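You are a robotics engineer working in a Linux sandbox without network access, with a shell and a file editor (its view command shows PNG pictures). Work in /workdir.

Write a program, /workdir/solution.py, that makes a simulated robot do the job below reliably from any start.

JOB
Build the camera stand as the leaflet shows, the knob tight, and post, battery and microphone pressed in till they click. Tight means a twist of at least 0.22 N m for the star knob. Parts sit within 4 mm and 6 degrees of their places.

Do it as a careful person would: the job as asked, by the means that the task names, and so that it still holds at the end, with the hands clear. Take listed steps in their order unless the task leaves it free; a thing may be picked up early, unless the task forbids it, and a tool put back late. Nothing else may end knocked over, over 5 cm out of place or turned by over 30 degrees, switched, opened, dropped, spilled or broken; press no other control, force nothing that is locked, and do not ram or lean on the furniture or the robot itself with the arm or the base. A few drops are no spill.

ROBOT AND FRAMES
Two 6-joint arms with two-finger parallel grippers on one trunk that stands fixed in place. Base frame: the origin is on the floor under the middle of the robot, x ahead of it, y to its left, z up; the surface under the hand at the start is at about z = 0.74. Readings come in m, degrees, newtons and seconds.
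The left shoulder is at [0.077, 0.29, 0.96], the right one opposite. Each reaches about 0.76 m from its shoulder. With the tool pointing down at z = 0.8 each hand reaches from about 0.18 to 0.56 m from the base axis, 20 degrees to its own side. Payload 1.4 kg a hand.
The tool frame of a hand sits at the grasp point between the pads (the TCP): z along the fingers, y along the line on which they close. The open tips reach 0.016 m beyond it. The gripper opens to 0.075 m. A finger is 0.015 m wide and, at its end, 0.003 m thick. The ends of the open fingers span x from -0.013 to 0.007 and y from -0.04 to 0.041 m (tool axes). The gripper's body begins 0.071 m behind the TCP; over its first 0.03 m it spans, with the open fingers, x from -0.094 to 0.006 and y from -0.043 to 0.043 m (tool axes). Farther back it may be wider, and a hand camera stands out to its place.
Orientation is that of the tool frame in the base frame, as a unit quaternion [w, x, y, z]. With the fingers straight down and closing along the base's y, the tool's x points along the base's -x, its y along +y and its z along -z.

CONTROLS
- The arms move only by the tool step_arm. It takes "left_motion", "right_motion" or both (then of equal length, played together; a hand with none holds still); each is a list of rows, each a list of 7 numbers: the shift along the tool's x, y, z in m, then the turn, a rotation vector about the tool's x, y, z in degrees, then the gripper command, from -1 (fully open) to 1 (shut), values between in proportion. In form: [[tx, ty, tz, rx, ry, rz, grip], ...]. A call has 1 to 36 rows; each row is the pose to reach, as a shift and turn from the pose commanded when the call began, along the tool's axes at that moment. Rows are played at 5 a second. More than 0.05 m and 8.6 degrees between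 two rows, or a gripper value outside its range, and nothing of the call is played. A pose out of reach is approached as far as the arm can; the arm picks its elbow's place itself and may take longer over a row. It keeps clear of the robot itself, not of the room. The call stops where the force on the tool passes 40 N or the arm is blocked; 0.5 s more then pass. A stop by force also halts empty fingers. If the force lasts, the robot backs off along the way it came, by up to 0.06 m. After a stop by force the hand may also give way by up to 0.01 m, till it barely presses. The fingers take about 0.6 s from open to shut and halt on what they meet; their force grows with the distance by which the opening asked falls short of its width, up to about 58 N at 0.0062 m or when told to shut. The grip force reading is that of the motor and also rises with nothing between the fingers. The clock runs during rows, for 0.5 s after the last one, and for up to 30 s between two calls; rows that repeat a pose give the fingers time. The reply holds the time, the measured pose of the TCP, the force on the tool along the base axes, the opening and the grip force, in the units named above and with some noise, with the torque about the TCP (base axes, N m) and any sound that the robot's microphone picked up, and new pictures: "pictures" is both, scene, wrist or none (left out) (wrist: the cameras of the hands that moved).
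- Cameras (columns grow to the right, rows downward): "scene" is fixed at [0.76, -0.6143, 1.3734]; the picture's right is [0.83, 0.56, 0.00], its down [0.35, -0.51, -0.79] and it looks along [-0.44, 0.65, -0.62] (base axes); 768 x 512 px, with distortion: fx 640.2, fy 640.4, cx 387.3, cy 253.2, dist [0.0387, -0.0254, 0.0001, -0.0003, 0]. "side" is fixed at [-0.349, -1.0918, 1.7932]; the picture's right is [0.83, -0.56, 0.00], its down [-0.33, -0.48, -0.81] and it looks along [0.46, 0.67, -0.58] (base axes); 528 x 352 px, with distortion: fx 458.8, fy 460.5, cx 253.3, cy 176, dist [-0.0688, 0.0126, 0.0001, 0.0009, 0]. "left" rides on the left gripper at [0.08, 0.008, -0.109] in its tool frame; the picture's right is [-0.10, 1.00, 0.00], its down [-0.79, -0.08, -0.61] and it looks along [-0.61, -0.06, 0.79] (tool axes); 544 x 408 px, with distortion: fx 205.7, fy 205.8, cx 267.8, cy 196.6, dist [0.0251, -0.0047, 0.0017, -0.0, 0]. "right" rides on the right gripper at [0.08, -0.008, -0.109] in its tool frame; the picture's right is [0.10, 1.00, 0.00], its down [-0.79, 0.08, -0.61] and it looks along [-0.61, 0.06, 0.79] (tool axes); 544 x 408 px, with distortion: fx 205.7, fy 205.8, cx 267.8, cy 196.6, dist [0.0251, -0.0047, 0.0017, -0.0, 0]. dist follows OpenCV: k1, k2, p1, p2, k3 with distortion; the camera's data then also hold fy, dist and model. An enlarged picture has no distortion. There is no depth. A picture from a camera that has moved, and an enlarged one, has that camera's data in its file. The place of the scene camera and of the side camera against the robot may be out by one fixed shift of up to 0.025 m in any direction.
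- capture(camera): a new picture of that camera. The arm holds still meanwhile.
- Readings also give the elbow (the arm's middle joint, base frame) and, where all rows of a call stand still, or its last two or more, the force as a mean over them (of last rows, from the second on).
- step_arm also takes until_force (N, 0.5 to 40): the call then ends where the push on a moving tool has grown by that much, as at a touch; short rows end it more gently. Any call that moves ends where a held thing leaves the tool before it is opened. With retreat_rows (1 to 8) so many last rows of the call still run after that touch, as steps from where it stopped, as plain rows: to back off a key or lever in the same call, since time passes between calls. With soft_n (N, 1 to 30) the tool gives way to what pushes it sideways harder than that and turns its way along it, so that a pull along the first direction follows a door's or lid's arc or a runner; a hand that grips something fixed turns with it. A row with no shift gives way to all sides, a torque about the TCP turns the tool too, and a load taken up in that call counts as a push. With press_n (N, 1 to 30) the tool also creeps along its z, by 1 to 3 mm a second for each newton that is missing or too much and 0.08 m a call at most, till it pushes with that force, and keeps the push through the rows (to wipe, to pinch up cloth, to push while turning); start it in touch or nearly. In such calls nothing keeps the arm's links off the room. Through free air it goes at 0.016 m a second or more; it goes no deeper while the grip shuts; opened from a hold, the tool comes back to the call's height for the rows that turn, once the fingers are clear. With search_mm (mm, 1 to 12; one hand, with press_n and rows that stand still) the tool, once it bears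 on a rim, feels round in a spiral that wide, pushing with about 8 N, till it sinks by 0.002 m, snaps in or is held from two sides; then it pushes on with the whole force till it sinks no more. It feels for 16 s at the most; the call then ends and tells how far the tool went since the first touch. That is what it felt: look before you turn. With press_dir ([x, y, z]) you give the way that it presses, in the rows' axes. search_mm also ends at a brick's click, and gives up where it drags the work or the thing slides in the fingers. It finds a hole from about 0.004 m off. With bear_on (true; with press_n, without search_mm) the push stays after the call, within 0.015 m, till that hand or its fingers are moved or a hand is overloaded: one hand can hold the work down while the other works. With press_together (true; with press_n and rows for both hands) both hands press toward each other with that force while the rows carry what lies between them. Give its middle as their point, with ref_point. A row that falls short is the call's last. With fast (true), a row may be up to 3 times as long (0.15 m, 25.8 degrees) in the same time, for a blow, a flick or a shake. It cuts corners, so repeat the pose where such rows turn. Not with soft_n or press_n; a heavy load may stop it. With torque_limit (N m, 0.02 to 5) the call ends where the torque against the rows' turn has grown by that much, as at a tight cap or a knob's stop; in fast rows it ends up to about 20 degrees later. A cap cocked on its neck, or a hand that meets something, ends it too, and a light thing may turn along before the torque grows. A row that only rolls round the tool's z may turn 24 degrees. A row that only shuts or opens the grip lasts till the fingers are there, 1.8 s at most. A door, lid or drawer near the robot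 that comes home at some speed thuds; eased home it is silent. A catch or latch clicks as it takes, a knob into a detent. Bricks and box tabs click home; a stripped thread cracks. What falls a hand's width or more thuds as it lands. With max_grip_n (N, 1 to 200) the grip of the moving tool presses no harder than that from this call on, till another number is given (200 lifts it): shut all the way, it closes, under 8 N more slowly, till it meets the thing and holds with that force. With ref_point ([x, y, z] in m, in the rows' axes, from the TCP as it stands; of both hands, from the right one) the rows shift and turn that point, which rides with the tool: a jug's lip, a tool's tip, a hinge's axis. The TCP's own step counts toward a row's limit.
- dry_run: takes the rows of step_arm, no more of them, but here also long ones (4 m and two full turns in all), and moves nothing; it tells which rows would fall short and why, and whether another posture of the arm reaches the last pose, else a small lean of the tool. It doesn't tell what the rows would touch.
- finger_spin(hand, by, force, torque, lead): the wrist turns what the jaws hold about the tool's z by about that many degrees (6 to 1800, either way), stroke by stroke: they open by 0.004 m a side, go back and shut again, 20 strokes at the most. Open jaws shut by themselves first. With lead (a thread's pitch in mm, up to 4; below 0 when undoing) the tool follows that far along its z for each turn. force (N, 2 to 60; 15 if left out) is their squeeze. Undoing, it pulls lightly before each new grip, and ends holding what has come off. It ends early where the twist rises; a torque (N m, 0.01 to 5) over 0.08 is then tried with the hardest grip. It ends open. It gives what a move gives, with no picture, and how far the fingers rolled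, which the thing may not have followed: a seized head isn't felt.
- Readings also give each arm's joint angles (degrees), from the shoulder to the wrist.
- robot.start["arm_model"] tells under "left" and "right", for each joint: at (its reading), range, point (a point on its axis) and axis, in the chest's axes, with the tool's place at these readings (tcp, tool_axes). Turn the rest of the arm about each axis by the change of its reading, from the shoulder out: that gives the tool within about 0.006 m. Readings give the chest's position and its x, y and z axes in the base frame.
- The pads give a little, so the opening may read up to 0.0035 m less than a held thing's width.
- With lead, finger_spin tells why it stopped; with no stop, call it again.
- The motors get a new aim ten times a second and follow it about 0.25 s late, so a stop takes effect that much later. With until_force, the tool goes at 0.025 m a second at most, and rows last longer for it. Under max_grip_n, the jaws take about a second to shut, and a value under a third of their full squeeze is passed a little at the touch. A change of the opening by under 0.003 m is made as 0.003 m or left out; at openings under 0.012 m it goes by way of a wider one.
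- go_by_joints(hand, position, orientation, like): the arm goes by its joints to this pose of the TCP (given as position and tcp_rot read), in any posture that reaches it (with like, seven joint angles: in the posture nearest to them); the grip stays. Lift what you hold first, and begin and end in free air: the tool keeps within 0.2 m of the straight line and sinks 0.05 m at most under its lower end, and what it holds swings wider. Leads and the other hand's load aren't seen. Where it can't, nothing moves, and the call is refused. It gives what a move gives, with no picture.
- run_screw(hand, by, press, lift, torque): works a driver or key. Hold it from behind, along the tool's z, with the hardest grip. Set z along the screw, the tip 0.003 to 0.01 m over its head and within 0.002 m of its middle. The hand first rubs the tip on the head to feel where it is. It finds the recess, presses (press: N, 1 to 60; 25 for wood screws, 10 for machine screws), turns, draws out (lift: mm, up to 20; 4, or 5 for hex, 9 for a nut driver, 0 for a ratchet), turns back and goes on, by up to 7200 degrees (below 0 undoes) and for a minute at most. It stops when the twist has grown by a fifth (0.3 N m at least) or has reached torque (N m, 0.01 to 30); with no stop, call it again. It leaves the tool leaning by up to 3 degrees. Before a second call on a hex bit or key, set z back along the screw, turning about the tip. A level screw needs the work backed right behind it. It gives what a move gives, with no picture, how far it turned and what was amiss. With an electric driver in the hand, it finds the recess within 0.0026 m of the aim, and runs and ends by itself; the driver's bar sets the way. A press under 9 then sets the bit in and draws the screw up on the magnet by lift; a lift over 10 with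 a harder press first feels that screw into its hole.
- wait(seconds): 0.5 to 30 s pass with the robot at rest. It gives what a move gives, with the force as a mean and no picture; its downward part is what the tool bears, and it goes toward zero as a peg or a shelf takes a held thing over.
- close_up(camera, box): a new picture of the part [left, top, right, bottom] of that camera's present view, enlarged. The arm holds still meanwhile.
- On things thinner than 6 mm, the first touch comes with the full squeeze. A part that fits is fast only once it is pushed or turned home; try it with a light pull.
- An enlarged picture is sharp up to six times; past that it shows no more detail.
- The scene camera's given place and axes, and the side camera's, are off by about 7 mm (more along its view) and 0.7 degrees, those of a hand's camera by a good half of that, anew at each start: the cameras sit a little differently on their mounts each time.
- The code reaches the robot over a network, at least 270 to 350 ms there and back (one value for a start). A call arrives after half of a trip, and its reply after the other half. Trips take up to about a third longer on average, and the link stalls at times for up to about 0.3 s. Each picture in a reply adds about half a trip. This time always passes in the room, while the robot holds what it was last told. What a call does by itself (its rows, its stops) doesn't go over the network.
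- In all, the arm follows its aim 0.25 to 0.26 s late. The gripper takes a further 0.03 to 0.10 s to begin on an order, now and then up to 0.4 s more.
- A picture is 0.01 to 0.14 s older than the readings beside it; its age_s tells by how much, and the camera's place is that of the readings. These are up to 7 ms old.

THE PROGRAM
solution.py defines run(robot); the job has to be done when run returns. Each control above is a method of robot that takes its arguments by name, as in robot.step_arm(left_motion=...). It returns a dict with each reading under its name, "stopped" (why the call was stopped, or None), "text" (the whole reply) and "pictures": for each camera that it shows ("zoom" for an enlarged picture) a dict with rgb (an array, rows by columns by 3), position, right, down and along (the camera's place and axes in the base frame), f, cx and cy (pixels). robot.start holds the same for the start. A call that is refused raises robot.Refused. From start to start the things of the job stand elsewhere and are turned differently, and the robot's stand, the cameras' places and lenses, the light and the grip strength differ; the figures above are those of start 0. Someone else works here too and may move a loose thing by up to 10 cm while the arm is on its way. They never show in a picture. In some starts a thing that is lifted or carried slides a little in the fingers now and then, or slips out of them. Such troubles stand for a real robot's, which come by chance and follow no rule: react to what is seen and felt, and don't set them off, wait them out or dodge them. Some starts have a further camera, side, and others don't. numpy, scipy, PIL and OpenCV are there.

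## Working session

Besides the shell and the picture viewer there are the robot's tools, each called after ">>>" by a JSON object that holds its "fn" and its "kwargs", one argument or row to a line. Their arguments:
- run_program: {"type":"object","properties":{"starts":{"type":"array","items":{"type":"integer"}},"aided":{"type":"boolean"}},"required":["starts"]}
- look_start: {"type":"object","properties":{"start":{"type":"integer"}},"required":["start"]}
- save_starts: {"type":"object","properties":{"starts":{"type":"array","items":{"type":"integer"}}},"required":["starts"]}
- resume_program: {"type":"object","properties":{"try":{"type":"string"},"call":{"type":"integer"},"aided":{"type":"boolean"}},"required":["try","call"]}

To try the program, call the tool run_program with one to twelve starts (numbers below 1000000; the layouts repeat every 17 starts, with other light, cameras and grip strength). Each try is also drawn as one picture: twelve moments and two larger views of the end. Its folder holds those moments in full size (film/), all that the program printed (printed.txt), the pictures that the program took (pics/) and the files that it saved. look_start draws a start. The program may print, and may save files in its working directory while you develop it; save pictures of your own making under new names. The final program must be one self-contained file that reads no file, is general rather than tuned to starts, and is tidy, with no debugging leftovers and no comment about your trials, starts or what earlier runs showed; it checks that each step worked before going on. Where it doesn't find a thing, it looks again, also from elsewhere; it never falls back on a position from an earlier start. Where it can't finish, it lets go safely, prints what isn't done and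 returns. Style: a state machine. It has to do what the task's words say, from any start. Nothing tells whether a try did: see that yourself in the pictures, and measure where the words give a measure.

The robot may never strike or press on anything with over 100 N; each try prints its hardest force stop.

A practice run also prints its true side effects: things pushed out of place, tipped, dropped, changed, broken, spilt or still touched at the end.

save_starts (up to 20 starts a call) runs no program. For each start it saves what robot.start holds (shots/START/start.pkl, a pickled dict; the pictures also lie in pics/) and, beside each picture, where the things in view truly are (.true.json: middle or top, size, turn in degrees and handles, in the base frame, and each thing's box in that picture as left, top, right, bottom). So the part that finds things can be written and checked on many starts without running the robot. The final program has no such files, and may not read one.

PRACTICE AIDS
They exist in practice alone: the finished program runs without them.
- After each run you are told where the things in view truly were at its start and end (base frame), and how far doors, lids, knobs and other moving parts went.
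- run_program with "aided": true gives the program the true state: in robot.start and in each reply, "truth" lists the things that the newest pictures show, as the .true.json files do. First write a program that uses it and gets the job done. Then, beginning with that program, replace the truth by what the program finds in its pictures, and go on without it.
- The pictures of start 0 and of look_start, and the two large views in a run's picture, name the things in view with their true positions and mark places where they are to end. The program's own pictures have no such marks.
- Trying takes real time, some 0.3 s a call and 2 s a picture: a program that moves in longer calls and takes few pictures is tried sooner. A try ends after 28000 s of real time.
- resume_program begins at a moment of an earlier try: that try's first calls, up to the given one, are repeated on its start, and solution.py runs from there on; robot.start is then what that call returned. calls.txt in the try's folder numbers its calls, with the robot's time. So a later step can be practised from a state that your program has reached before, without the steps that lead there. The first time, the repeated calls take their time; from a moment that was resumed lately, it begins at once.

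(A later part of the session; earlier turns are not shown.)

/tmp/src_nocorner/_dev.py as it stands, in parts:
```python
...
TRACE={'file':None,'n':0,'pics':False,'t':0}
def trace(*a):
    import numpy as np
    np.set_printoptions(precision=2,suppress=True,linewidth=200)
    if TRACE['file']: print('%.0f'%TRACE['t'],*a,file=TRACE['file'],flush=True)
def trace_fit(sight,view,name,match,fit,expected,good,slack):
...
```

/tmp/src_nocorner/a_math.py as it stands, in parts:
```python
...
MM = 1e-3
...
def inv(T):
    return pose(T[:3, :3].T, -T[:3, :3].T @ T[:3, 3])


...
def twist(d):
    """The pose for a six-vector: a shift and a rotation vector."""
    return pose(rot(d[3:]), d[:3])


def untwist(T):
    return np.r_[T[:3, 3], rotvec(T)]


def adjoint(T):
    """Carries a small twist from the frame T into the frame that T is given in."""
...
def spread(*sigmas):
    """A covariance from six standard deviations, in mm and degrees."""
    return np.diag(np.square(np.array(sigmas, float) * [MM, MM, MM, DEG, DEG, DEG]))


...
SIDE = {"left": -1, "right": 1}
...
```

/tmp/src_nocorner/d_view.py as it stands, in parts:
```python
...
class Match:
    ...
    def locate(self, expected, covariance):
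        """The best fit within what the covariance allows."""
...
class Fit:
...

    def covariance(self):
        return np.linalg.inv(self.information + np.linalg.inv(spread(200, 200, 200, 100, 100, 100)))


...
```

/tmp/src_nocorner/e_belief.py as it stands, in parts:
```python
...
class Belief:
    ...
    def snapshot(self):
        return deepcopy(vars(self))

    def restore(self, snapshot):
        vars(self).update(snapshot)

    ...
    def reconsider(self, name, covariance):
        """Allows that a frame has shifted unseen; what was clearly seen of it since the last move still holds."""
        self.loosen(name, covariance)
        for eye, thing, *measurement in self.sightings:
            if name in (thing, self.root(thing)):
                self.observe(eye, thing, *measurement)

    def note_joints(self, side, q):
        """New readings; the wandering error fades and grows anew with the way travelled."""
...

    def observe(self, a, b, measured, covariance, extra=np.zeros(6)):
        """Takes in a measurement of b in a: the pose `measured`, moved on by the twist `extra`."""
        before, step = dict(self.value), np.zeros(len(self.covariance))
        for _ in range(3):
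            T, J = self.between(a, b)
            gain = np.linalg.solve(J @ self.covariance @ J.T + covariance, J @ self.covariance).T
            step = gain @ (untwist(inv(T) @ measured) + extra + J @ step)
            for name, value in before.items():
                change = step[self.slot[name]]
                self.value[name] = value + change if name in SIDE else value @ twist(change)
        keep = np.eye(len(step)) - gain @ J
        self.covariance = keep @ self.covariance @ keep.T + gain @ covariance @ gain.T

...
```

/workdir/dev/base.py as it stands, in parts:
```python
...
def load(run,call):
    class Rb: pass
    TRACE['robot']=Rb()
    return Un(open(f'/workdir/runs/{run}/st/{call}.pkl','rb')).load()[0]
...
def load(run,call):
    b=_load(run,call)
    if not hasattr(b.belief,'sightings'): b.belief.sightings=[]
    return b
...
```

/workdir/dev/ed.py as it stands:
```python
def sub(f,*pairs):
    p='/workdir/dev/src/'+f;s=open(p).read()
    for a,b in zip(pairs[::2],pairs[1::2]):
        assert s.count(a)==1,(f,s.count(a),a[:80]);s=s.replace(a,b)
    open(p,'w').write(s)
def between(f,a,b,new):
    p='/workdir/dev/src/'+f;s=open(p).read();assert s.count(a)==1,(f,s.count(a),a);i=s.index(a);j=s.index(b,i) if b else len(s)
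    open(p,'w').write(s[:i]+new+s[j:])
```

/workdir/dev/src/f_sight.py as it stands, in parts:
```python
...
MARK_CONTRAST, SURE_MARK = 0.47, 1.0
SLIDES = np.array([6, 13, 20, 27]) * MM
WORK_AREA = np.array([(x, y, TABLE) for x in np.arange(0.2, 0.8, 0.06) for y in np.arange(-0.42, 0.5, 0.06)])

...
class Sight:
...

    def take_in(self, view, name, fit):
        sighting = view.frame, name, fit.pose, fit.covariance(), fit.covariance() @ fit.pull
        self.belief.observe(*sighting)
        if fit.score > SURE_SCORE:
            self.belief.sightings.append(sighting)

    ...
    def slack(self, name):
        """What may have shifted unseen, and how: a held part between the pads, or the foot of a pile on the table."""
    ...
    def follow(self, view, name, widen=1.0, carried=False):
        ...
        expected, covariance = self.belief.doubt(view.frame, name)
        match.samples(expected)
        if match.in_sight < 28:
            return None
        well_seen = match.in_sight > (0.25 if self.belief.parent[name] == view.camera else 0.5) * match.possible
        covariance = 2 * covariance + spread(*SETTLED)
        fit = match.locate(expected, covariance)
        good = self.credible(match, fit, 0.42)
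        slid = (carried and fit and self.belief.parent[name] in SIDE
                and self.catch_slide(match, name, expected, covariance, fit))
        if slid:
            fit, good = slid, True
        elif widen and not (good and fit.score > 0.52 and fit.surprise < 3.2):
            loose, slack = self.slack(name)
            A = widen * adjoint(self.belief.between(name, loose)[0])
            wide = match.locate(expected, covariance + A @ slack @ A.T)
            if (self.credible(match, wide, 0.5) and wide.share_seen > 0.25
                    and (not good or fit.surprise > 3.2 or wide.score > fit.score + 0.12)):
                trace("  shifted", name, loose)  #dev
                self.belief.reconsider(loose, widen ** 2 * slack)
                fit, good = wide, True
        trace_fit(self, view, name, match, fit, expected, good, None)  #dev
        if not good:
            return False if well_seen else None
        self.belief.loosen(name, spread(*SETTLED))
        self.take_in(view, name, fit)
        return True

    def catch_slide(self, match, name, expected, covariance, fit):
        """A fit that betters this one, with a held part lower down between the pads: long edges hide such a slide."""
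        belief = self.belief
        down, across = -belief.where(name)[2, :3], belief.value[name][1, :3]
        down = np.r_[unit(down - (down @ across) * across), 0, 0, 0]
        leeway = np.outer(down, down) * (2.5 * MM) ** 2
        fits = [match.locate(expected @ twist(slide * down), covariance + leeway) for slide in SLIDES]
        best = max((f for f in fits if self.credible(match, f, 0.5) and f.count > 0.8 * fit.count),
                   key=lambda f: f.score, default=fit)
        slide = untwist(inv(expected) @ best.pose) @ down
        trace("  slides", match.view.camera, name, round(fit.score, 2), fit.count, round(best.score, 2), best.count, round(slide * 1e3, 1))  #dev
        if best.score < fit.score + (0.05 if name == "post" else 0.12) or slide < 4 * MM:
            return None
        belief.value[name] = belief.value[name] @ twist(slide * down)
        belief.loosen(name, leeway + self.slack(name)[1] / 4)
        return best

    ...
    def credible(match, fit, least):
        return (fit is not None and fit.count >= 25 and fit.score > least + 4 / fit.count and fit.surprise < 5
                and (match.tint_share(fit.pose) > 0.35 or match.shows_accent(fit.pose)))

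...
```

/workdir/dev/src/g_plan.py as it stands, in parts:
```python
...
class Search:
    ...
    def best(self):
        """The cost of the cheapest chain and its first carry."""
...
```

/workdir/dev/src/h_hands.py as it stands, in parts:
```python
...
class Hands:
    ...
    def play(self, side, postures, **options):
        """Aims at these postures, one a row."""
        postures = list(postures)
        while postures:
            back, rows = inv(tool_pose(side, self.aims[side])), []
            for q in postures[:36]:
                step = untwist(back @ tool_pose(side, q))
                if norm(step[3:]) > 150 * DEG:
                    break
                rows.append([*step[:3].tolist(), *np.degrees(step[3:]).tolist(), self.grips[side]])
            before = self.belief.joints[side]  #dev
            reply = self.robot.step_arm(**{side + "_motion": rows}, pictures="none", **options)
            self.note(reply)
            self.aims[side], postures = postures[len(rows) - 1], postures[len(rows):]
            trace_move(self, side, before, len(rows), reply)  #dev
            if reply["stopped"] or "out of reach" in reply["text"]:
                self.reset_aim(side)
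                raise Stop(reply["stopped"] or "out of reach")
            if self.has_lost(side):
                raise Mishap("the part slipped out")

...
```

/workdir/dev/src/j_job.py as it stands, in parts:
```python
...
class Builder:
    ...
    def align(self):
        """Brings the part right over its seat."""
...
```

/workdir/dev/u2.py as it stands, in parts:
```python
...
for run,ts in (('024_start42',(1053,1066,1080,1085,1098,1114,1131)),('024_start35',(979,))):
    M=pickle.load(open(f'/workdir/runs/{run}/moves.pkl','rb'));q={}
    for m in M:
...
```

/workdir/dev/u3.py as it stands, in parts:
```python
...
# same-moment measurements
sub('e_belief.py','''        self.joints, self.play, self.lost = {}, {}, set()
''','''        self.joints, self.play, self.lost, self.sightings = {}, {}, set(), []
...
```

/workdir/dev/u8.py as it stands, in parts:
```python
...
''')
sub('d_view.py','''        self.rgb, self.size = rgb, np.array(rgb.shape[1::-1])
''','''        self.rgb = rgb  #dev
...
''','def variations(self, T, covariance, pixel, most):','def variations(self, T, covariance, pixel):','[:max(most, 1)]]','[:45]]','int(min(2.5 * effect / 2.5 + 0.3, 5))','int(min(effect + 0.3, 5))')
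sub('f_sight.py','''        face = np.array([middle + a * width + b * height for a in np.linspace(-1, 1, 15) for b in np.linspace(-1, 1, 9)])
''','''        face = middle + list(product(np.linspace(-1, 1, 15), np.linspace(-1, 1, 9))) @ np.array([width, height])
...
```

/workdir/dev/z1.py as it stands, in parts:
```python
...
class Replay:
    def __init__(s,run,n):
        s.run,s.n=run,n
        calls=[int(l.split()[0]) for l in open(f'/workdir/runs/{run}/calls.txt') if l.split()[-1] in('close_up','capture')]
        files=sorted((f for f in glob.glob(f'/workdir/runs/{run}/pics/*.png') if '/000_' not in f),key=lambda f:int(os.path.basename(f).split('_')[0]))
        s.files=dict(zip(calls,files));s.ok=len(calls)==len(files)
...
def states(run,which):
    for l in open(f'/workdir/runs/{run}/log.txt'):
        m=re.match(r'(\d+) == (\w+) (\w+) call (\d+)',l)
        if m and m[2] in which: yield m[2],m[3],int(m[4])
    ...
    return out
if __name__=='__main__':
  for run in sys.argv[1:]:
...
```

View /workdir/view/v.png

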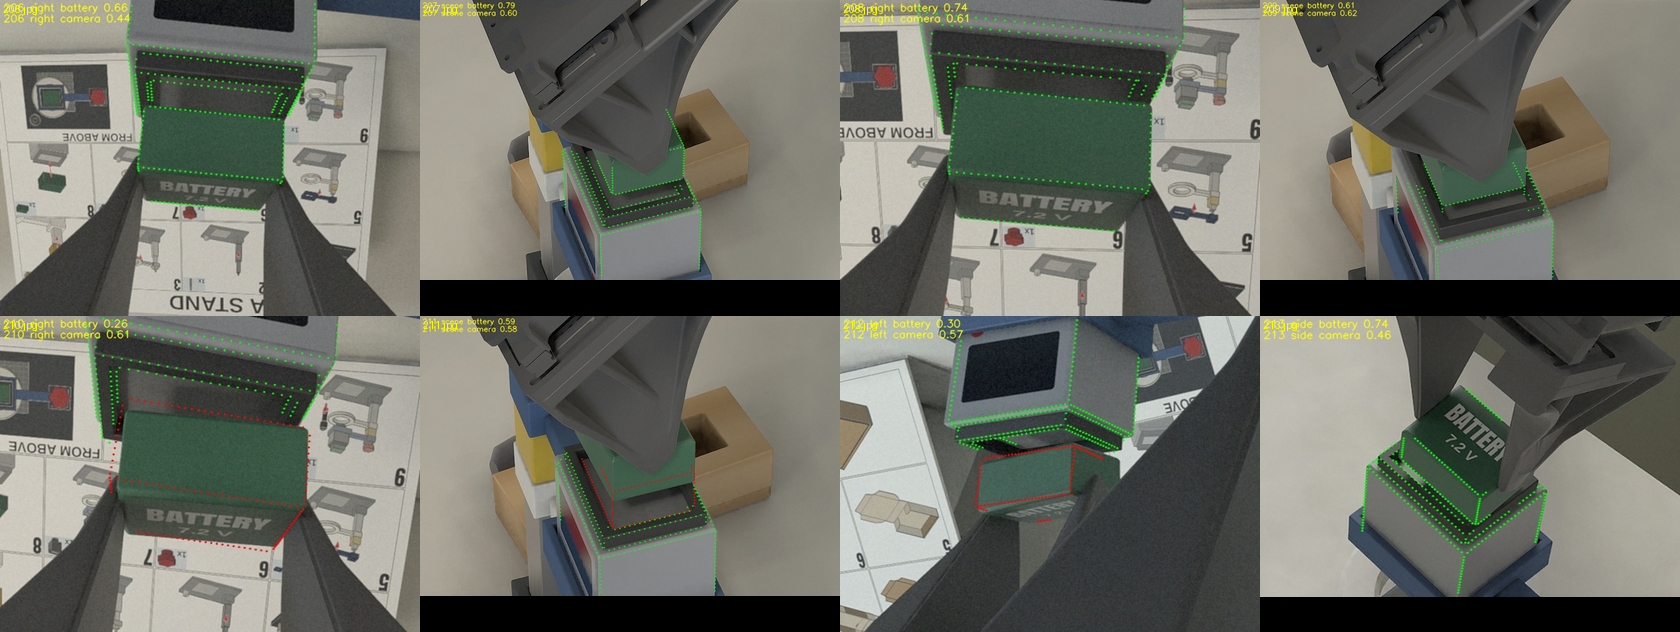

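```bash
cd /workdir/dev; cat > e1.py <<'E'
from ed import *
sub('e_belief.py','''    def observe(self, a, b, measured''','''    def surprise(self, a, b, measured, covariance, extra):
        """How many standard deviations a measurement lies from what is believed."""
        T, doubt = self.doubt(a, b)
        miss = untwist(inv(T) @ measured) + extra
        return np.sqrt(miss @ np.linalg.solve(doubt + covariance, miss))

    def observe(self, a, b, measured''')
sub('f_sight.py','''    def take_in(self, view, name, fit):
        sighting = view.frame, name, fit.pose, fit.covariance(), fit.covariance() @ fit.pull
''','''    def take_in(self, view, name, fit):
        sighting = view.frame, name, *fit.measurement()
''','''                trace("  shifted", name, loose)  #dev
                self.belief.reconsider(loose, widen ** 2 * slack)
                fit, good = wide, True
''','''                before = self.belief.snapshot()
                self.belief.reconsider(loose, widen ** 2 * slack)
                surprise = self.belief.surprise(view.frame, name, *wide.measurement())
                trace("  shifted", name, loose, view.camera, "gate %.1f" % surprise, "narrow", fit and "%.2f %.1f" % (fit.score, fit.surprise), "wide %.2f %.1f n%d" % (wide.score, wide.surprise, wide.count))  #dev
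                if surprise < 99:
                    fit, good = wide, True
                else:
                    self.belief.restore(before)
''')
sub('d_view.py','''    def covariance(self):
        return np.linalg.inv(self.information + np.linalg.inv(spread(200, 200, 200, 100, 100, 100)))
''','''    def measurement(self):
        """The pose, its covariance, and the twist by which the edges alone would move it on."""
        covariance = np.linalg.inv(self.information + np.linalg.inv(spread(200, 200, 200, 100, 100, 100)))
        return self.pose, covariance, covariance @ self.pull
''')
E
PYTHONPATH=. python3 e1.py; grep -n "\.covariance()" src/*.py; cat > z5.py <<'E'
from z1 import *
import io
class End(Exception): pass
def replay(run,call,nstates=1):
    b=load(run,call);r=Replay(run,call);b.sight.robot=r
    calls=[l.split() for l in open(f'/workdir/runs/{run}/calls.txt')]
    kinds={int(c[0]):c[3] for c in calls};times={int(c[0]):float(c[1]) for c in calls}
    M=pickle.load(open(f'/workdir/runs/{run}/moves.pkl','rb'))
    def play(side,postures,**o):
        if kinds.get(r.n+1)!='step_arm': raise End
        while kinds.get(r.n+1)=='step_arm':
            r.n+=1;m=min(M,key=lambda m:abs(m[0]-times[r.n]));b.belief.note_joints(m[1],m[3]);b.hands.aims[m[1]]=m[4]
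    b.hands.play=play
    cams=[]
    return b,r
if __name__=='__main__':
  for run in sys.argv[1:]:
    log=open(f'/workdir/runs/{run}/log.txt').read()
    for st,name,call in states(run,('align',)):
        seg=log.split(f'== align {name} call {call}\n')[1].split('==')[0]
        if 'shifted' not in seg: continue
        try: b,r=replay(run,call)
        except Exception as e: continue
        TRACE['file']=f=io.StringIO();TRACE['pics']=False
        try: b.align()
        except (End,KeyError,Mishap): pass
        for l in f.getvalue().split('\n'):
            if 'shifted' in l: print(run,call,l,flush=True)
E
R=$(ls ../runs | grep -E "^(027|028|029|036)_"); A=$(echo "$R" | awk 'NR%2'); B=$(echo "$R" | awk 'NR%2==0'); (OMP_NUM_THREADS=1 timeout 560 python3 z5.py $A > o1.txt 2>&1 &) ; OMP_NUM_THREADS=1 timeout 560 python3 z5.py $B > o2.txt 2>&1; sleep 20; cat o1.txt o2.txt | wc -l;  cat o1.txt o2.txt | awk '{print int($9)}' | sort -n | uniq -c;  cat o1.txt o2.txt | awk '$9>4' | head -70
```

```text
147
     11 0
     36 1
     18 2
     17 3
      7 4
     22 5
      9 6
      7 7
      6 8
      1 9
      4 10
      1 11
      1 12
      1 13
      2 14
      2 26
      1 29
      1 82
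028_start86 42 0   shifted post post scene gate 5.2 narrow 0.10 1.9 wide 0.74 4.9 n262
028_start86 42 0   shifted post post right gate 5.5 narrow 0.64 3.4 wide 0.69 1.3 n279
028_start86 42 0   shifted plate plate right gate 5.2 narrow 0.62 3.5 wide 0.61 1.2 n354
028_start86 112 0   shifted lamp lamp scene gate 7.1 narrow 0.51 2.4 wide 0.66 1.3 n311
028_start86 401 0   shifted camera camera scene gate 5.2 narrow 0.41 1.5 wide 0.63 1.1 n275
028_start86 401 0   shifted arm plate scene gate 8.7 narrow 0.72 5.7 wide 0.74 0.8 n336
028_start90 116 0   shifted lamp lamp right gate 5.9 narrow 0.41 0.6 wide 0.54 1.2 n348
028_start90 184 0   shifted post plate right gate 5.0 narrow 0.39 2.5 wide 0.55 0.9 n103
028_start90 184 0   shifted arm arm scene gate 5.0 narrow 0.45 1.8 wide 0.67 1.8 n385
028_start90 184 0   shifted arm arm right gate 6.3 narrow 0.65 3.9 wide 0.71 1.1 n389
028_start90 382 0   shifted battery battery scene gate 10.4 narrow 0.37 2.8 wide 0.83 2.3 n113
028_start90 382 0   shifted battery battery left gate 26.6 narrow 0.71 4.7 wide 0.56 3.0 n125
028_start90 382 0   shifted camera plate left gate 12.2 narrow 0.28 1.6 wide 0.55 3.4 n276
028_start92 171 0   shifted arm plate scene gate 5.3 narrow 0.77 3.6 wide 0.78 0.5 n311
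028_start92 171 0   shifted arm plate right gate 5.8 narrow 0.47 2.0 wide 0.61 0.5 n279
028_start92 346 0   shifted arm plate left gate 7.9 narrow 0.57 4.5 wide 0.70 1.2 n421
028_start96 161 0   shifted spacer spacer scene gate 4.9 narrow 0.86 3.4 wide 0.88 0.5 n123
029_start101 75 0   shifted lamp lamp scene gate 8.2 narrow 0.51 2.9 wide 0.72 1.7 n260
029_start103 102 0   shifted lamp lamp scene gate 5.0 narrow 0.60 3.3 wide 0.63 0.8 n264
029_start103 465 0   shifted microphone microphone scene gate 13.3 narrow 0.13 1.2 wide 0.72 1.3 n151
029_start105 114 0   shifted spacer spacer scene gate 5.2 narrow 0.91 3.8 wide 0.92 0.5 n78
029_start105 434 0   shifted battery battery scene gate 10.5 narrow 0.52 2.6 wide 0.83 1.5 n126
029_start97 200 0   shifted knob knob scene gate 6.0 narrow 0.52 2.7 wide 0.64 0.3 n69
036_start122 45 0   shifted post post scene gate 5.7 narrow 0.79 4.5 wide 0.92 0.7 n176
036_start124 358 0   shifted arm plate scene gate 5.9 narrow 0.67 3.2 wide 0.74 0.5 n212
036_start124 391 0   shifted battery battery scene gate 82.4 narrow 0.84 6.5 wide 0.61 5.0 n49
036_start124 451 0   shifted battery battery scene gate 6.6 narrow 0.58 5.0 wide 0.60 1.1 n88
036_start124 451 0   shifted battery battery right gate 5.7 narrow 0.58 3.2 wide 0.65 2.0 n84
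036_start124 451 0   shifted battery battery scene gate 14.5 narrow 0.40 3.0 wide 0.58 1.9 n85
036_start124 451 0   shifted battery battery scene gate 29.2 narrow 0.36 4.3 wide 0.64 2.5 n91
036_start124 451 0   shifted battery battery right gate 26.0 narrow 0.31 2.0 wide 0.67 2.2 n92
036_start128 172 0   shifted spacer spacer scene gate 7.6 narrow 0.69 4.6 wide 0.85 0.5 n104
036_start128 435 0   shifted battery battery scene gate 8.0 narrow 0.63 3.5 wide 0.55 1.2 n122
036_start130 136 0   shifted lamp plate scene gate 5.6 narrow 0.43 1.1 wide 0.52 0.5 n213
028_start85 137 0   shifted arm arm left gate 10.3 narrow 0.60 6.9 wide 0.72 1.4 n280
028_start85 334 0   shifted arm plate left gate 5.0 narrow 0.63 3.2 wide 0.63 0.7 n358
028_start87 202 0   shifted arm plate scene gate 6.7 narrow 0.45 3.5 wide 0.79 1.4 n228
028_start87 378 0   shifted battery battery scene gate 7.1 narrow 0.70 3.7 wide 0.88 1.0 n101
028_start89 44 0   shifted post post right gate 4.8 narrow 0.70 3.4 wide 0.71 1.7 n172
028_start91 314 0   shifted camera camera scene gate 8.7 narrow 0.38 2.8 wide 0.59 0.9 n156
028_start93 381 0   shifted battery battery scene gate 5.3 narrow 0.65 3.3 wide 0.60 1.5 n126
029_start102 161 0   shifted spacer plate right gate 6.9 narrow 0.79 5.1 wide 0.82 4.7 n48
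029_start104 335 0   shifted arm plate left gate 11.7 narrow 0.41 4.9 wide 0.75 1.6 n356
029_start104 335 0   shifted arm plate scene gate 10.3 narrow 0.50 1.8 wide 0.77 0.6 n285
029_start104 435 0   shifted plate plate right gate 7.3 narrow 0.59 4.5 wide 0.65 0.7 n281
029_start98 233 0   shifted arm plate right gate 6.1 narrow 0.61 4.0 wide 0.69 1.0 n285
036_start119 134 0   shifted spacer plate left gate 5.1 narrow 0.83 3.3 wide 0.84 1.0 n82
036_start119 409 0   shifted microphone microphone scene gate 14.5 narrow 0.26 1.1 wide 0.71 1.0 n105
036_start121 325 0   shifted arm plate scene gate 8.9 narrow 0.52 2.6 wide 0.67 1.1 n303
036_start121 325 0   shifted arm plate scene gate 7.2 narrow 0.46 3.4 wide 0.67 1.0 n329
036_start121 419 0   shifted microphone microphone scene gate 6.6 narrow 0.71 4.3 wide 0.79 1.2 n142
036_start121 419 0   shifted plate plate scene gate 5.6 narrow 0.67 4.1 wide 0.69 0.8 n249
036_start123 235 0   shifted arm plate right gate 9.2 narrow 0.48 4.0 wide 0.62 1.5 n205
036_start123 503 0   shifted microphone microphone scene gate 8.7 narrow 0.31 4.5 wide 0.62 1.2 n64
036_start125 60 0   shifted plate plate right gate 5.6 narrow 0.64 3.9 wide 0.68 0.6 n263
036_start125 156 0   shifted arm arm scene gate 5.5 narrow 0.65 4.1 wide 0.67 1.1 n526
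036_start125 367 0   shifted battery battery scene gate 7.7 narrow 0.60 3.4 wide 0.82 1.0 n122
036_start127 49 0   shifted post post scene gate 5.1 narrow 0.68 3.6 wide 0.81 1.0 n204
036_start127 56 0   shifted post post right gate 6.5 narrow 0.53 3.9 wide 0.66 2.9 n225
036_start127 56 0   shifted plate plate right gate 6.5 narrow 0.53 4.6 wide 0.54 1.4 n339
036_start127 56 0   shifted post post scene gate 4.6 narrow 0.62 5.1 wide 0.78 1.0 n222
036_start127 122 0   shifted lamp lamp left gate 4.3 narrow 0.41 1.6 wide 0.57 0.7 n287
```

```bash
cd /workdir/dev; cat > e1.py <<'E'
from ed import *
between('f_sight.py','''        slid = (carried and fit''','''        trace_fit(self, view, name, match, fit, expected, good, None)''','''        moved = None
        if carried and fit and self.belief.parent[name] in SIDE:
            moved = self.catch_slide(match, name, expected, covariance, fit)
        if widen and not moved and not (good and fit.score > 0.52 and fit.surprise < 3.2):
            least = 0 if fit is None else fit.score + (0.12 if good and fit.surprise < 3.2 else -0.1)
            moved = self.catch_shift(match, name, expected, covariance, least, widen)
        if moved:
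            fit, good = moved, True
''')
sub('f_sight.py','''    def catch_slide(''','''    def catch_shift(self, match, name, expected, covariance, least, widen):
        """A fit within the part's slack that scores more than `least`, unless other cameras have just gainsaid it."""
        belief, (loose, slack) = self.belief, self.slack(name)
        A = widen * adjoint(belief.between(name, loose)[0])
        fit = match.locate(expected, covariance + A @ slack @ A.T)
        if not (self.credible(match, fit, 0.5) and fit.share_seen > 0.25 and fit.score > least):
            return None
        before = belief.snapshot()
        belief.reconsider(loose, widen ** 2 * slack)
        trace("  shifted", name, loose, match.view.camera, "gate %.1f" % belief.surprise(match.view.frame, name, *fit.measurement()), "least %.2f wide %.2f" % (least, fit.score))  #dev
        if belief.surprise(match.view.frame, name, *fit.measurement()) < CONTRADICTION:
            return fit
        belief.restore(before)
        return None

    def catch_slide(''','''SLIDES = np.array([6, 13, 20, 27]) * MM
''','''SLIDES, CONTRADICTION = np.array([6, 13, 20, 27]) * MM, 18
''','''        trace("  slides", match.view.camera, name, round(fit.score, 2), fit.count, round(best.score, 2), best.count, round(slide * 1e3, 1))  #dev
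''','','''        belief.value[name] = belief.value[name] @ twist(slide * down)
''','''        trace("  slid", match.view.camera, name, round(fit.score, 2), round(best.score, 2), round(slide * 1e3, 1))  #dev
        belief.value[name] = belief.value[name] @ twist(slide * down)
''')
E
PYTHONPATH=. python3 e1.py; sed -n '/def follow/,/def misses/p' src/f_sight.py; python3 - <<'E'
from z5 import *
for run,call in (('036_start124',391),('028_start90',382),('036_start129',41)):
    b,r=replay(run,call);TRACE['file']=sys.stdout;TRACE['pics']=False
    try: b.align()
    except (End,KeyError,Mishap) as e: print(repr(e))
E
```

```text
    def follow(self, view, name, widen=1.0, carried=False):
        """Looks for a part where it is believed to be, and failing that, within its slack.

        True if it is there, False if it should be in sight but is not, None if the picture cannot tell.
        """
        match = self.matcher(view, name)
        expected, covariance = self.belief.doubt(view.frame, name)
        match.samples(expected)
        if match.in_sight < 28:
            return None
        well_seen = match.in_sight > (0.25 if self.belief.parent[name] == view.camera else 0.5) * match.possible
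        covariance = 2 * covariance + spread(*SETTLED)
        fit = match.locate(expected, covariance)
        good = self.credible(match, fit, 0.42)
        moved = None
        if carried and fit and self.belief.parent[name] in SIDE:
            moved = self.catch_slide(match, name, expected, covariance, fit)
        if widen and not moved and not (good and fit.score > 0.52 and fit.surprise < 3.2):
            least = 0 if fit is None else fit.score + (0.12 if good and fit.surprise < 3.2 else -0.1)
            moved = self.catch_shift(match, name, expected, covariance, least, widen)
        if moved:
            fit, good = moved, True
        trace_fit(self, view, name, match, fit, expected, good, None)  #dev
        if not good:
            return False if well_seen else None
        self.belief.loosen(name, spread(*SETTLED))
        self.take_in(view, name, fit)
        return True

    def catch_shift(self, match, name, expected, covariance, least, widen):
        """A fit within the part's slack that scores more than `least`, unless other cameras have just gainsaid it."""
        belief, (loose, slack) = self.belief, self.slack(name)
        A = widen * adjoint(belief.between(name, loose)[0])
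        fit = match.locate(expected, covariance + A @ slack @ A.T)
        if not (self.credible(match, fit, 0.5) and fit.share_seen > 0.25 and fit.score > least):
            return None
        before = belief.snapshot()
        belief.reconsider(loose, widen ** 2 * slack)
        trace("  shifted", name, loose, match.view.camera, "gate %.1f" % belief.surprise(match.view.frame, name, *fit.measurement()), "least %.2f wide %.2f" % (least, fit.score))  #dev
        if belief.surprise(match.view.frame, name, *fit.measurement()) < CONTRADICTION:
            return fit
        belief.restore(before)
        return None

    def catch_slide(self, match, name, expected, covariance, fit):
        """A fit that betters this one, with a held part lower down between the pads: long edges hide such a slide."""
        belief = self.belief
        down, across = -belief.where(name)[2, :3], belief.value[name][1, :3]
        down = np.r_[unit(down - (down @ across) * across), 0, 0, 0]
        leeway = np.outer(down, down) * (2.5 * MM) ** 2
        fits = [match.locate(expected @ twist(slide * down), covariance + leeway) for slide in SLIDES]
        best = max((f for f in fits if self.credible(match, f, 0.5) and f.count > 0.8 * fit.count),
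                   key=lambda f: f.score, default=fit)
        slide = untwist(inv(expected) @ best.pose) @ down
        if best.score < fit.score + (0.05 if name == "post" else 0.12) or slide < 4 * MM:
            return None
        trace("  slid", match.view.camera, name, round(fit.score, 2), round(best.score, 2), round(slide * 1e3, 1))  #dev
        belief.value[name] = belief.value[name] @ twist(slide * down)
        belief.loosen(name, leeway + self.slack(name)[1] / 4)
        return best

    def misses(self, view, name):
0   fit 1 right battery OK  s0.66 n109 seen0.75 sur0.9 tint0.79 c0.00 [-0.2 -0.   0.1] [-0.   0.2  0. ] 
0   fit 1 right camera OK  s0.44 n201 seen0.50 sur1.6 tint0.96 c0.00 [ 0.5  0.1 -1.1] [-0.2  0.1  0.2] 
0   fit 2 scene battery OK  s0.79 n77 seen0.44 sur3.0 tint1.00 c0.00 [ 1.8 -0.4 -0. ] [0.1 0.3 0.2] 
0   fit 2 scene camera OK  s0.60 n237 seen0.52 sur1.7 tint1.00 c0.00 [-0.5 -0.1  0.3] [ 0.  -0.1  0.2] 
0 misplaced [ 0.29  0.88 14.49] [-0.26 -0.26 -0.19] sigma [0.12 0.11 0.13] [True, True] [True, True]
0   fit 3 right battery OK  s0.74 n109 seen0.75 sur1.8 tint0.79 c0.00 [-0.1  0.1  0.2] [-0.  0.  0.] 
0   fit 3 right camera OK  s0.61 n184 seen0.46 sur1.8 tint1.00 c0.00 [-0.6 -1.2 -0.7] [-0.3  0.1  0. ] 
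0   fit 4 scene battery BAD s0.84 n71 seen0.40 sur6.5 tint1.00 c0.00 [-1.7 -0.3 -0.1] [-0.   0.3 -0.1] 
0   fit 4 scene camera OK  s0.60 n223 seen0.49 sur0.6 tint1.00 c0.00 [-0.1 -0.1  0.2] [ 0.  -0.   0.1] 
KeyError(397)
0   fit 5 right battery OK  s0.71 n111 seen0.77 sur0.9 tint0.79 c0.00 [-0.3  0.   0.1] [0.  0.1 0.1] 
0   fit 5 right camera BAD s0.25 n191 seen0.50 sur1.7 tint0.95 c0.00 [ 0.7 -0.8 -0.6] [-0.1  0.1  0.1] 
0   shifted battery battery scene gate 10.4 least 0.27 wide 0.83
0   fit 6 scene battery OK  s0.83 n113 seen0.64 sur2.3 tint0.86 c0.00 [0.2 0.2 5.5] [0.7 1.8 1. ] 
0   fit 6 scene camera OK  s0.65 n260 seen0.56 sur0.6 tint0.95 c0.00 [-0.1 -0.2  0.1] [ 0.1  0.  -0.1] 
0   fit 7 left battery OK  s0.71 n117 seen0.66 sur4.7 tint0.87 c0.00 [ 1.3  3.4 -3.6] [-0.1 -0.4  0. ] 
0   shifted camera plate left gate 8.1 least 0.32 wide 0.55
0   fit 7 left camera OK  s0.55 n272 seen0.61 sur1.6 tint0.83 c0.00 [ 1.9 -5.7  0. ] [ 0.3 -0.2  1.2] 
0 misplaced [ 3.21 -1.2  16.07] [-1.04 -1.34  0.06] sigma [0.19 0.12 0.09] [True, True, True] [False, True, True]
0   fit 8 right battery OK  s0.74 n112 seen0.77 sur1.3 tint0.79 c0.00 [-0.3 -0.1  0.1] [-0.  -0.2 -0.1] 
0   fit 8 right camera OK  s0.55 n175 seen0.46 sur1.6 tint0.96 c0.00 [ 0.  -2.  -0.3] [-0.4  0.  -0. ] 
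0   shifted battery battery scene gate 5.2 least 0.68 wide 0.83
0   fit 9 scene battery OK  s0.83 n115 seen0.65 sur0.8 tint0.87 c0.00 [-1.2  0.1 -0.3] [0.3 1.4 0.3] 
0   fit 9 scene camera OK  s0.61 n248 seen0.53 sur1.4 tint0.96 c0.00 [ 0.2  0.  -0. ] [-0.   0.   0.1] 
0 misplaced [-1.28 -0.1  14.04] [ 3.23  1.24 -0.58] sigma [0.11 0.09 0.09] [True, True] [True, True]
0   fit 10 right battery OK  s0.76 n112 seen0.77 sur1.7 tint0.80 c0.00 [ 0.  -0.  -0.1] [-0.2 -0.4 -0. ] 
0   fit 10 right camera OK  s0.51 n162 seen0.42 sur1.5 tint0.96 c0.00 [0.  1.3 0.5] [ 0.  -0.1  0.2] 
0   fit 11 scene battery OK  s0.82 n116 seen0.66 sur1.5 tint1.00 c0.00 [ 0.5 -0.  -0.2] [0.1 0.2 0. ] 
0   fit 11 scene camera OK  s0.59 n239 seen0.51 sur0.2 tint0.97 c0.00 [-0.  0. -0.] [-0.  0.  0.] 
0 misplaced [-1.08 -1.8  10.15] [-0.87  0.58 -0.4 ] sigma [0.1  0.08 0.09] [True, True] [True, True]
0   slid left post 0.54 0.63 26.4
0   fit 12 left post OK  s0.63 n262 seen0.79 sur2.0 tint0.97 c0.00 [ -0.2   1.4 -26.5] [ 0.2  0.1 -0.1] 
0   fit 12 left plate OK  s0.64 n321 seen0.42 sur0.7 tint1.00 c0.00 [ 0.  -0.1  0.3] [ 0.   0.1 -0. ] 
0   fit 13 scene post OK  s0.80 n209 seen0.54 sur1.5 tint0.88 c0.00 [-0.2  0.5  1.4] [ 0.2 -0.3  0.5] 
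0   fit 13 scene plate OK  s0.72 n346 seen0.42 sur0.6 tint0.99 c0.00 [ 0.1  0.  -0.1] [-0.  0. -0.] 
0 misplaced [-32.19   1.23  12.13] [-0.09  4.32  0.96] sigma [0.2  0.39 0.48] [True, True] [True, True]
Mishap('the post has slid in the fingers')
```

```bash
cd /workdir/dev; ls; cp -r src src_bak10; python3 build.py final; python3 lint.py; wc /workdir/solution.py; awk 'length>120' /workdir/solution.py | wc -l
```

```text
__pycache__
b1.py
b2.py
base.py
build.py
c1.py
cal.pkl
carries.pkl
dims.py
e.py
e1.py
ed.py
f1.py
f2.py
f3.py
f4.py
f5.py
final_030.py
fr.pkl
g1.py
harness.py
ins.py
k1.py
k2.py
k3.py
k4.py
k5.py
k6.py
kin.py
lg.sh
lint.py
m1.py
mics.txt
o1.txt
o2.txt
o_c.txt
o_k.txt
ov
p1.py
p2.py
p3.py
p4.py
par.sh
pk.py
probs.pkl
r1.py
r2.py
s1.py
s2.py
s3.py
s4.py
show.py
src
src_bak1
src_bak2
src_bak3
src_bak4
src_bak5
src_bak6
src_bak7
src_bak8
src_bak9
t1.py
t2.py
t3.py
t4.py
t5.py
t6.py
t7.py
u1.py
u2.py
u3.py
u4.py
u5.py
u6.py
u7.py
u8.py
v1.py
w1.py
w2.py
w3.py
w4.py
w5.py
x1.py
x2.py
x3.py
x4.py
x5.py
x6.py
x_115.py
x_117.py
x_117b.py
y1.py
y2.py
y3.py
y4.py
y5.py
y6.py
z1.py
z2.py
z3.py
z4.py
z5.py
2977 lines
attrs never read set()
undefined set()
  2977  18321 149770 /workdir/solution.py
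0
```

```bash
cd /workdir/dev; diff -r src_bak9 src; cat build.py
```

```text
diff -r src_bak9/d_view.py src/d_view.py
281,282c281,284
<     def covariance(self):
<         return np.linalg.inv(self.information + np.linalg.inv(spread(200, 200, 200, 100, 100, 100)))
---
>     def measurement(self):
>         """The pose, its covariance, and the twist by which the edges alone would move it on."""
>         covariance = np.linalg.inv(self.information + np.linalg.inv(spread(200, 200, 200, 100, 100, 100)))
>         return self.pose, covariance, covariance @ self.pull
diff -r src_bak9/e_belief.py src/e_belief.py
131a132,137
>     def surprise(self, a, b, measured, covariance, extra):
>         """How many standard deviations a measurement lies from what is believed."""
>         T, doubt = self.doubt(a, b)
>         miss = untwist(inv(T) @ measured) + extra
>         return np.sqrt(miss @ np.linalg.solve(doubt + covariance, miss))
> 
diff -r src_bak9/f_sight.py src/f_sight.py
11a12
> SLIDES, CONTRADICTION = np.array([6, 13, 20, 27]) * MM, 18
93c94
<         sighting = view.frame, name, fit.pose, fit.covariance(), fit.covariance() @ fit.pull
---
>         sighting = view.frame, name, *fit.measurement()
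119c120
<     def follow(self, view, name, widen=1.0):
---
>     def follow(self, view, name, widen=1.0, carried=False):
133,141c134,141
<         if widen and not (good and fit.score > 0.52 and fit.surprise < 3.2):
<             loose, slack = self.slack(name)
<             A = widen * adjoint(self.belief.between(name, loose)[0])
<             wide = match.locate(expected, covariance + A @ slack @ A.T)
<             if (self.credible(match, wide, 0.5) and wide.share_seen > 0.25
<                     and (not good or fit.surprise > 3.2 or wide.score > fit.score + 0.12)):
<                 trace("  shifted", name, loose)  #dev
<                 self.belief.reconsider(loose, widen ** 2 * slack)
<                 fit, good = wide, True
---
>         moved = None
>         if carried and fit and self.belief.parent[name] in SIDE:
>             moved = self.catch_slide(match, name, expected, covariance, fit)
>         if widen and not moved and not (good and fit.score > 0.52 and fit.surprise < 3.2):
>             least = 0 if fit is None else fit.score + (0.12 if good and fit.surprise < 3.2 else -0.1)
>             moved = self.catch_shift(match, name, expected, covariance, least, widen)
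>         if moved:
>             fit, good = moved, True
148a149,180
>     def catch_shift(self, match, name, expected, covariance, least, widen):
>         """A fit within the part's slack that scores more than `least`, unless other cameras have just gainsaid it."""
>         belief, (loose, slack) = self.belief, self.slack(name)
>         A = widen * adjoint(belief.between(name, loose)[0])
>         fit = match.locate(expected, covariance + A @ slack @ A.T)
>         if not (self.credible(match, fit, 0.5) and fit.share_seen > 0.25 and fit.score > least):
>             return None
>         before = belief.snapshot()
>         belief.reconsider(loose, widen ** 2 * slack)
>         trace("  shifted", name, loose, match.view.camera, "gate %.1f" % belief.surprise(match.view.frame, name, *fit.measurement()), "least %.2f wide %.2f" % (least, fit.score))  #dev
>         if belief.surprise(match.view.frame, name, *fit.measurement()) < CONTRADICTION:
>             return fit
>         belief.restore(before)
>         return None
> 
>     def catch_slide(self, match, name, expected, covariance, fit):
>         """A fit that betters this one, with a held part lower down between the pads: long edges hide such a slide."""
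>         belief = self.belief
>         down, across = -belief.where(name)[2, :3], belief.value[name][1, :3]
>         down = np.r_[unit(down - (down @ across) * across), 0, 0, 0]
>         leeway = np.outer(down, down) * (2.5 * MM) ** 2
>         fits = [match.locate(expected @ twist(slide * down), covariance + leeway) for slide in SLIDES]
>         best = max((f for f in fits if self.credible(match, f, 0.5) and f.count > 0.8 * fit.count),
>                    key=lambda f: f.score, default=fit)
>         slide = untwist(inv(expected) @ best.pose) @ down
>         if best.score < fit.score + (0.05 if name == "post" else 0.12) or slide < 4 * MM:
>             return None
>         trace("  slid", match.view.camera, name, round(fit.score, 2), round(best.score, 2), round(slide * 1e3, 1))  #dev
>         belief.value[name] = belief.value[name] @ twist(slide * down)
>         belief.loosen(name, leeway + self.slack(name)[1] / 4)
>         return best
> 
194c226
<     def look(self, camera, names, points=None, border=0.02, widen=1.0):
---
>     def look(self, camera, names, points=None, border=0.02, widen=1.0, carried=False):
199c231
<         return {name: view and self.follow(view, name, widen) for name in names if name in self.belief}
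---
>         return {name: view and self.follow(view, name, widen, carried) for name in names if name in self.belief}
diff -r src_bak9/g_plan.py src/g_plan.py
78a79
>         self.left_limit = 0.42
85c86,87
<     def note_parts(self, footprints):
---
>     def note_parts(self, footprints, laid_out=True):
>         """Parts that are laid out lie well away from the wall on the left; one that has strayed may lie at it."""
94c96
<         self.left_limit = max(0.42, self.corners[:, 1].max(initial=0) + 0.08)
---
>         self.left_limit = max([self.left_limit] + [points[:, 1].max() + 0.08 * laid_out for points in footprints])
diff -r src_bak9/i_arms.py src/i_arms.py
93a94
>             laid_out = name not in self.belief.value
95c96
<                 self.planner.ground.note_parts([sight.corners(name)])
---
>                 self.planner.ground.note_parts([sight.corners(name)], laid_out)
diff -r src_bak9/j_job.py src/j_job.py
77c77
<                 seen = self.sight.look(camera, [name] + hosts, points, 0.035 if wide else 0.02)
---
>                 seen = self.sight.look(camera, [name] + hosts, points, 0.035 if wide else 0.02, carried=wide)
227c227
<         if not self.sight.confirm(name, self.cameras(), 2):
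---
>         if not self.sight.confirm(name, self.cameras(), 2, border=0.03, carried=True):
"""build.py dev [pics moves resume state] [+exp.py] | final : writes /workdir/solution.py"""
import glob,sys,re
extra=[a[1:] for a in sys.argv if a.startswith('+')];sys.argv=[a for a in sys.argv if not a.startswith('+')]
files=sorted(glob.glob('/workdir/dev/src/[a-z]*.py'))+extra;text=''.join(open(f).read() for f in files)
if sys.argv[1]=='dev':
    args=sys.argv[2:4]
    if len(sys.argv)>4: args+=[repr('/workdir/runs/%s/st/%s.pkl'%tuple(sys.argv[4].split(':')))]+[repr(a) for a in sys.argv[5:]]
    text=open('/workdir/dev/src/_dev.py').read()+text.replace('def run(robot):','def real_run(robot):')+'\ndef run(robot): dev_run(robot,%s)\n'%(','.join(args) or 'True')
    text="import os\nfor k in ('OMP_NUM_THREADS','OPENBLAS_NUM_THREADS'): os.environ[k]='1'\n"+text
else:
    text=''.join(l for l in text.splitlines(True) if not l.rstrip().endswith('#dev'))
    for a,b in (("        miss = self.misplacement()\n        return miss\n","        return self.misplacement()\n"),
                ("        way = room.route(lifted, above, plan.width, load, TIGHT, 120)\n        return way is not None\n","        return room.route(lifted, above, plan.width, load, TIGHT, 120) is not None\n"),
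                (" as trouble:",":")):
        assert text.count(a)==1,a
        text=text.replace(a,b)
compile(text,'solution.py','exec');open('/workdir/solution.py','w').write(text);print(len(text.splitlines()),'lines')
```

```bash
cd /workdir/dev; python3 build.py dev True False; cat src/_dev.py | head -80
```

```text
3097 lines
import os
TRACE={'file':None,'n':0,'pics':False,'t':0}
def trace(*a):
    import numpy as np
    np.set_printoptions(precision=2,suppress=True,linewidth=200)
    if TRACE['file']: print('%.0f'%TRACE['t'],*a,file=TRACE['file'],flush=True)
def trace_fit(sight,view,name,match,fit,expected,good,slack):
    if not TRACE['file']: return
    if not hasattr(view,'id'): TRACE['n']+=1;view.id=TRACE['n'];view.im=np.ascontiguousarray((255*(view.rgb/255.)**0.7).astype(np.uint8));view.k=0
    if fit is None: trace('  fit',view.id,view.camera,name,'none');return
    c=PARTS[name].shape.middle;E=sight.belief.where(view.frame)[:3,:3]
    d=E@(apply(fit.pose,c)-apply(expected,c));r=E@rotvec(fit.pose@inv(expected))
    trace('  fit',view.id,view.camera,name,'OK ' if good else 'BAD','s%.2f n%d seen%.2f sur%.1f tint%.2f c%.2f'%(fit.score,fit.count,fit.share_seen,fit.surprise,match.tint_share(fit.pose),match.shows_accent(fit.pose)),(d*1e3).round(1),(r/DEG).round(1),'' if slack is None else 'slack' if not isinstance(slack,str) else slack)
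    if TRACE['pics']:
        for p in match.samples(fit.pose,400)[1]: cv2.circle(view.im,tuple(np.round(p*16).astype(int)),12,(0,255,0) if good else (255,0,0),-1,cv2.LINE_AA,4)
        view.k+=1;cv2.putText(view.im,f'{view.id} {view.camera} {name} {fit.score:.2f}',(4,14*view.k),0,.45,(255,255,0),1,cv2.LINE_AA)
        os.makedirs('ov',exist_ok=True);cv2.imwrite(f'ov/{view.id:03d}.jpg',view.im[:,:,::-1])
MOVES=[]
def trace_move(hands,side,before,n,reply):
    q=hands.belief.joints[side];aim=hands.aims[side]
    MOVES.append((TRACE['t'],side,before,q,aim,n,hands.masses[side],hands.leans[side].copy(),TRACE.get('state'),None,reply['stopped']))
    extra=[l for l in reply['text'].split('\n') if not l.startswith(('left_','right_','chest','time_s','stops so far','hardest')) and 'joints allow' not in l and l.strip()]
    if TRACE.get('moves') or extra: trace('    mv',side[0],n,(hands.belief.where(side)[:3,3]*1e3).round(1),'lead',np.degrees(aim-q),'F',hands.forces[side].round(1),'w%.1f'%(hands.openings[side]*1e3),*extra)
TRUE={'plate':('stand plate',(0,0,20)),'post':('square post',(0,0,90)),'block':('post block',(0,0,17)),'spacer':('square spacer',(0,0,14)),'lamp':('ring lamp',(70,0,10)),'arm':('camera arm',(64,0,10)),'camera':('video camera',(0,0,40)),'battery':('camera battery',(0,0,10.3)),'knob':('star knob',(0,0,13)),'microphone':('microphone',(0,0,49))}
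def trace_truth(belief):
    trace('belief',*[f'{n} {(apply(belief.where(n),np.array(TRUE[n][1])*MM)*1e3).round().tolist()} {yaw_of(belief.where(n))/DEG:.0f}' if n in belief else n+' MISSING' for n in PARTS])
import pickle
class Counter:
    def __init__(s,robot): s.r=robot;s.n=0;s.start=robot.start;s.Refused=robot.Refused
    def __getattr__(s,k):
        f=getattr(s.r,k)
        def g(**kw):
            s.n+=1;return f(**kw)
        return g
class Pk(pickle.Pickler):
    def persistent_id(s,o):
        if isinstance(o,type) and o.__module__==Counter.__module__: return o.__name__
        if isinstance(o,Counter): return 'ROBOT'
class Un(pickle.Unpickler):
    def persistent_load(s,k): return TRACE['robot'] if k=='ROBOT' else globals()[k]
def trace_state(b,state):
    TRACE['state']=state.__name__;trace('==',state.__name__,b.name,'call',b.robot.n)
    if state.__name__ in ('choose','align','tighten','press','turn','recover','search','carry','finish'):
        g,l=b.planner.grasps,b.sight.lenses;b.planner.grasps={}
        import copy
        b.sight.lenses={}
        for k,v in l.items():
            v=b.sight.lenses[k]=copy.copy(v);v.rgb=v.images=v.colours=None
        os.makedirs('st',exist_ok=True)
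        with open(f'st/{b.robot.n}.pkl','wb') as f: Pk(f).dump((b,state.__name__,TRACE['n'],b.robot.n))
        b.planner.grasps,b.sight.lenses=g,l
def dev_run(robot,pics=True,moves=False,resume=None,state=None):
    import time,traceback,resource
    TRACE.update(file=open('log.txt','w'),pics=pics,moves=moves,robot=Counter(robot));t=time.time()
    try:
        if resume:
            b,name,TRACE['n'],TRACE['robot'].n=Un(open(resume,'rb')).load();fix_old(b);TRACE['resume']=getattr(b,state or name);b.run()
        else: real_run(TRACE['robot'])
    except Exception: trace(traceback.format_exc());print('EXCEPTION',traceback.format_exc()[-300:])
    trace('cpu %.0f real %.0f rss %.0f'%(time.process_time(),time.time()-t,resource.getrusage(0).ru_maxrss/1e3));pickle.dump(MOVES,open('moves.pkl','wb'))
def why_ends(rm,op,load=None):
    if not TRACE['file']: return
    TRACE['why']=1;o=[f'k={rm.last_route[1]}']
    for T,a,t in rm.last_route[0]:
        rm.gaps(rm.joints(T),op,load);k=sorted(rm.why,key=rm.why.get)[:2];o.append(f'{(T[:3,3]*1e3).round()} '+' '.join(f'{x} {rm.why[x]*1e3:.0f}' for x in k))
    TRACE['why']=0;return ' '.join(o)
def fix_old(b):
    if not hasattr(b.planner,'failed'): b.planner.failed=[]
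    if not hasattr(b,'hitches'): b.hitches=0
```

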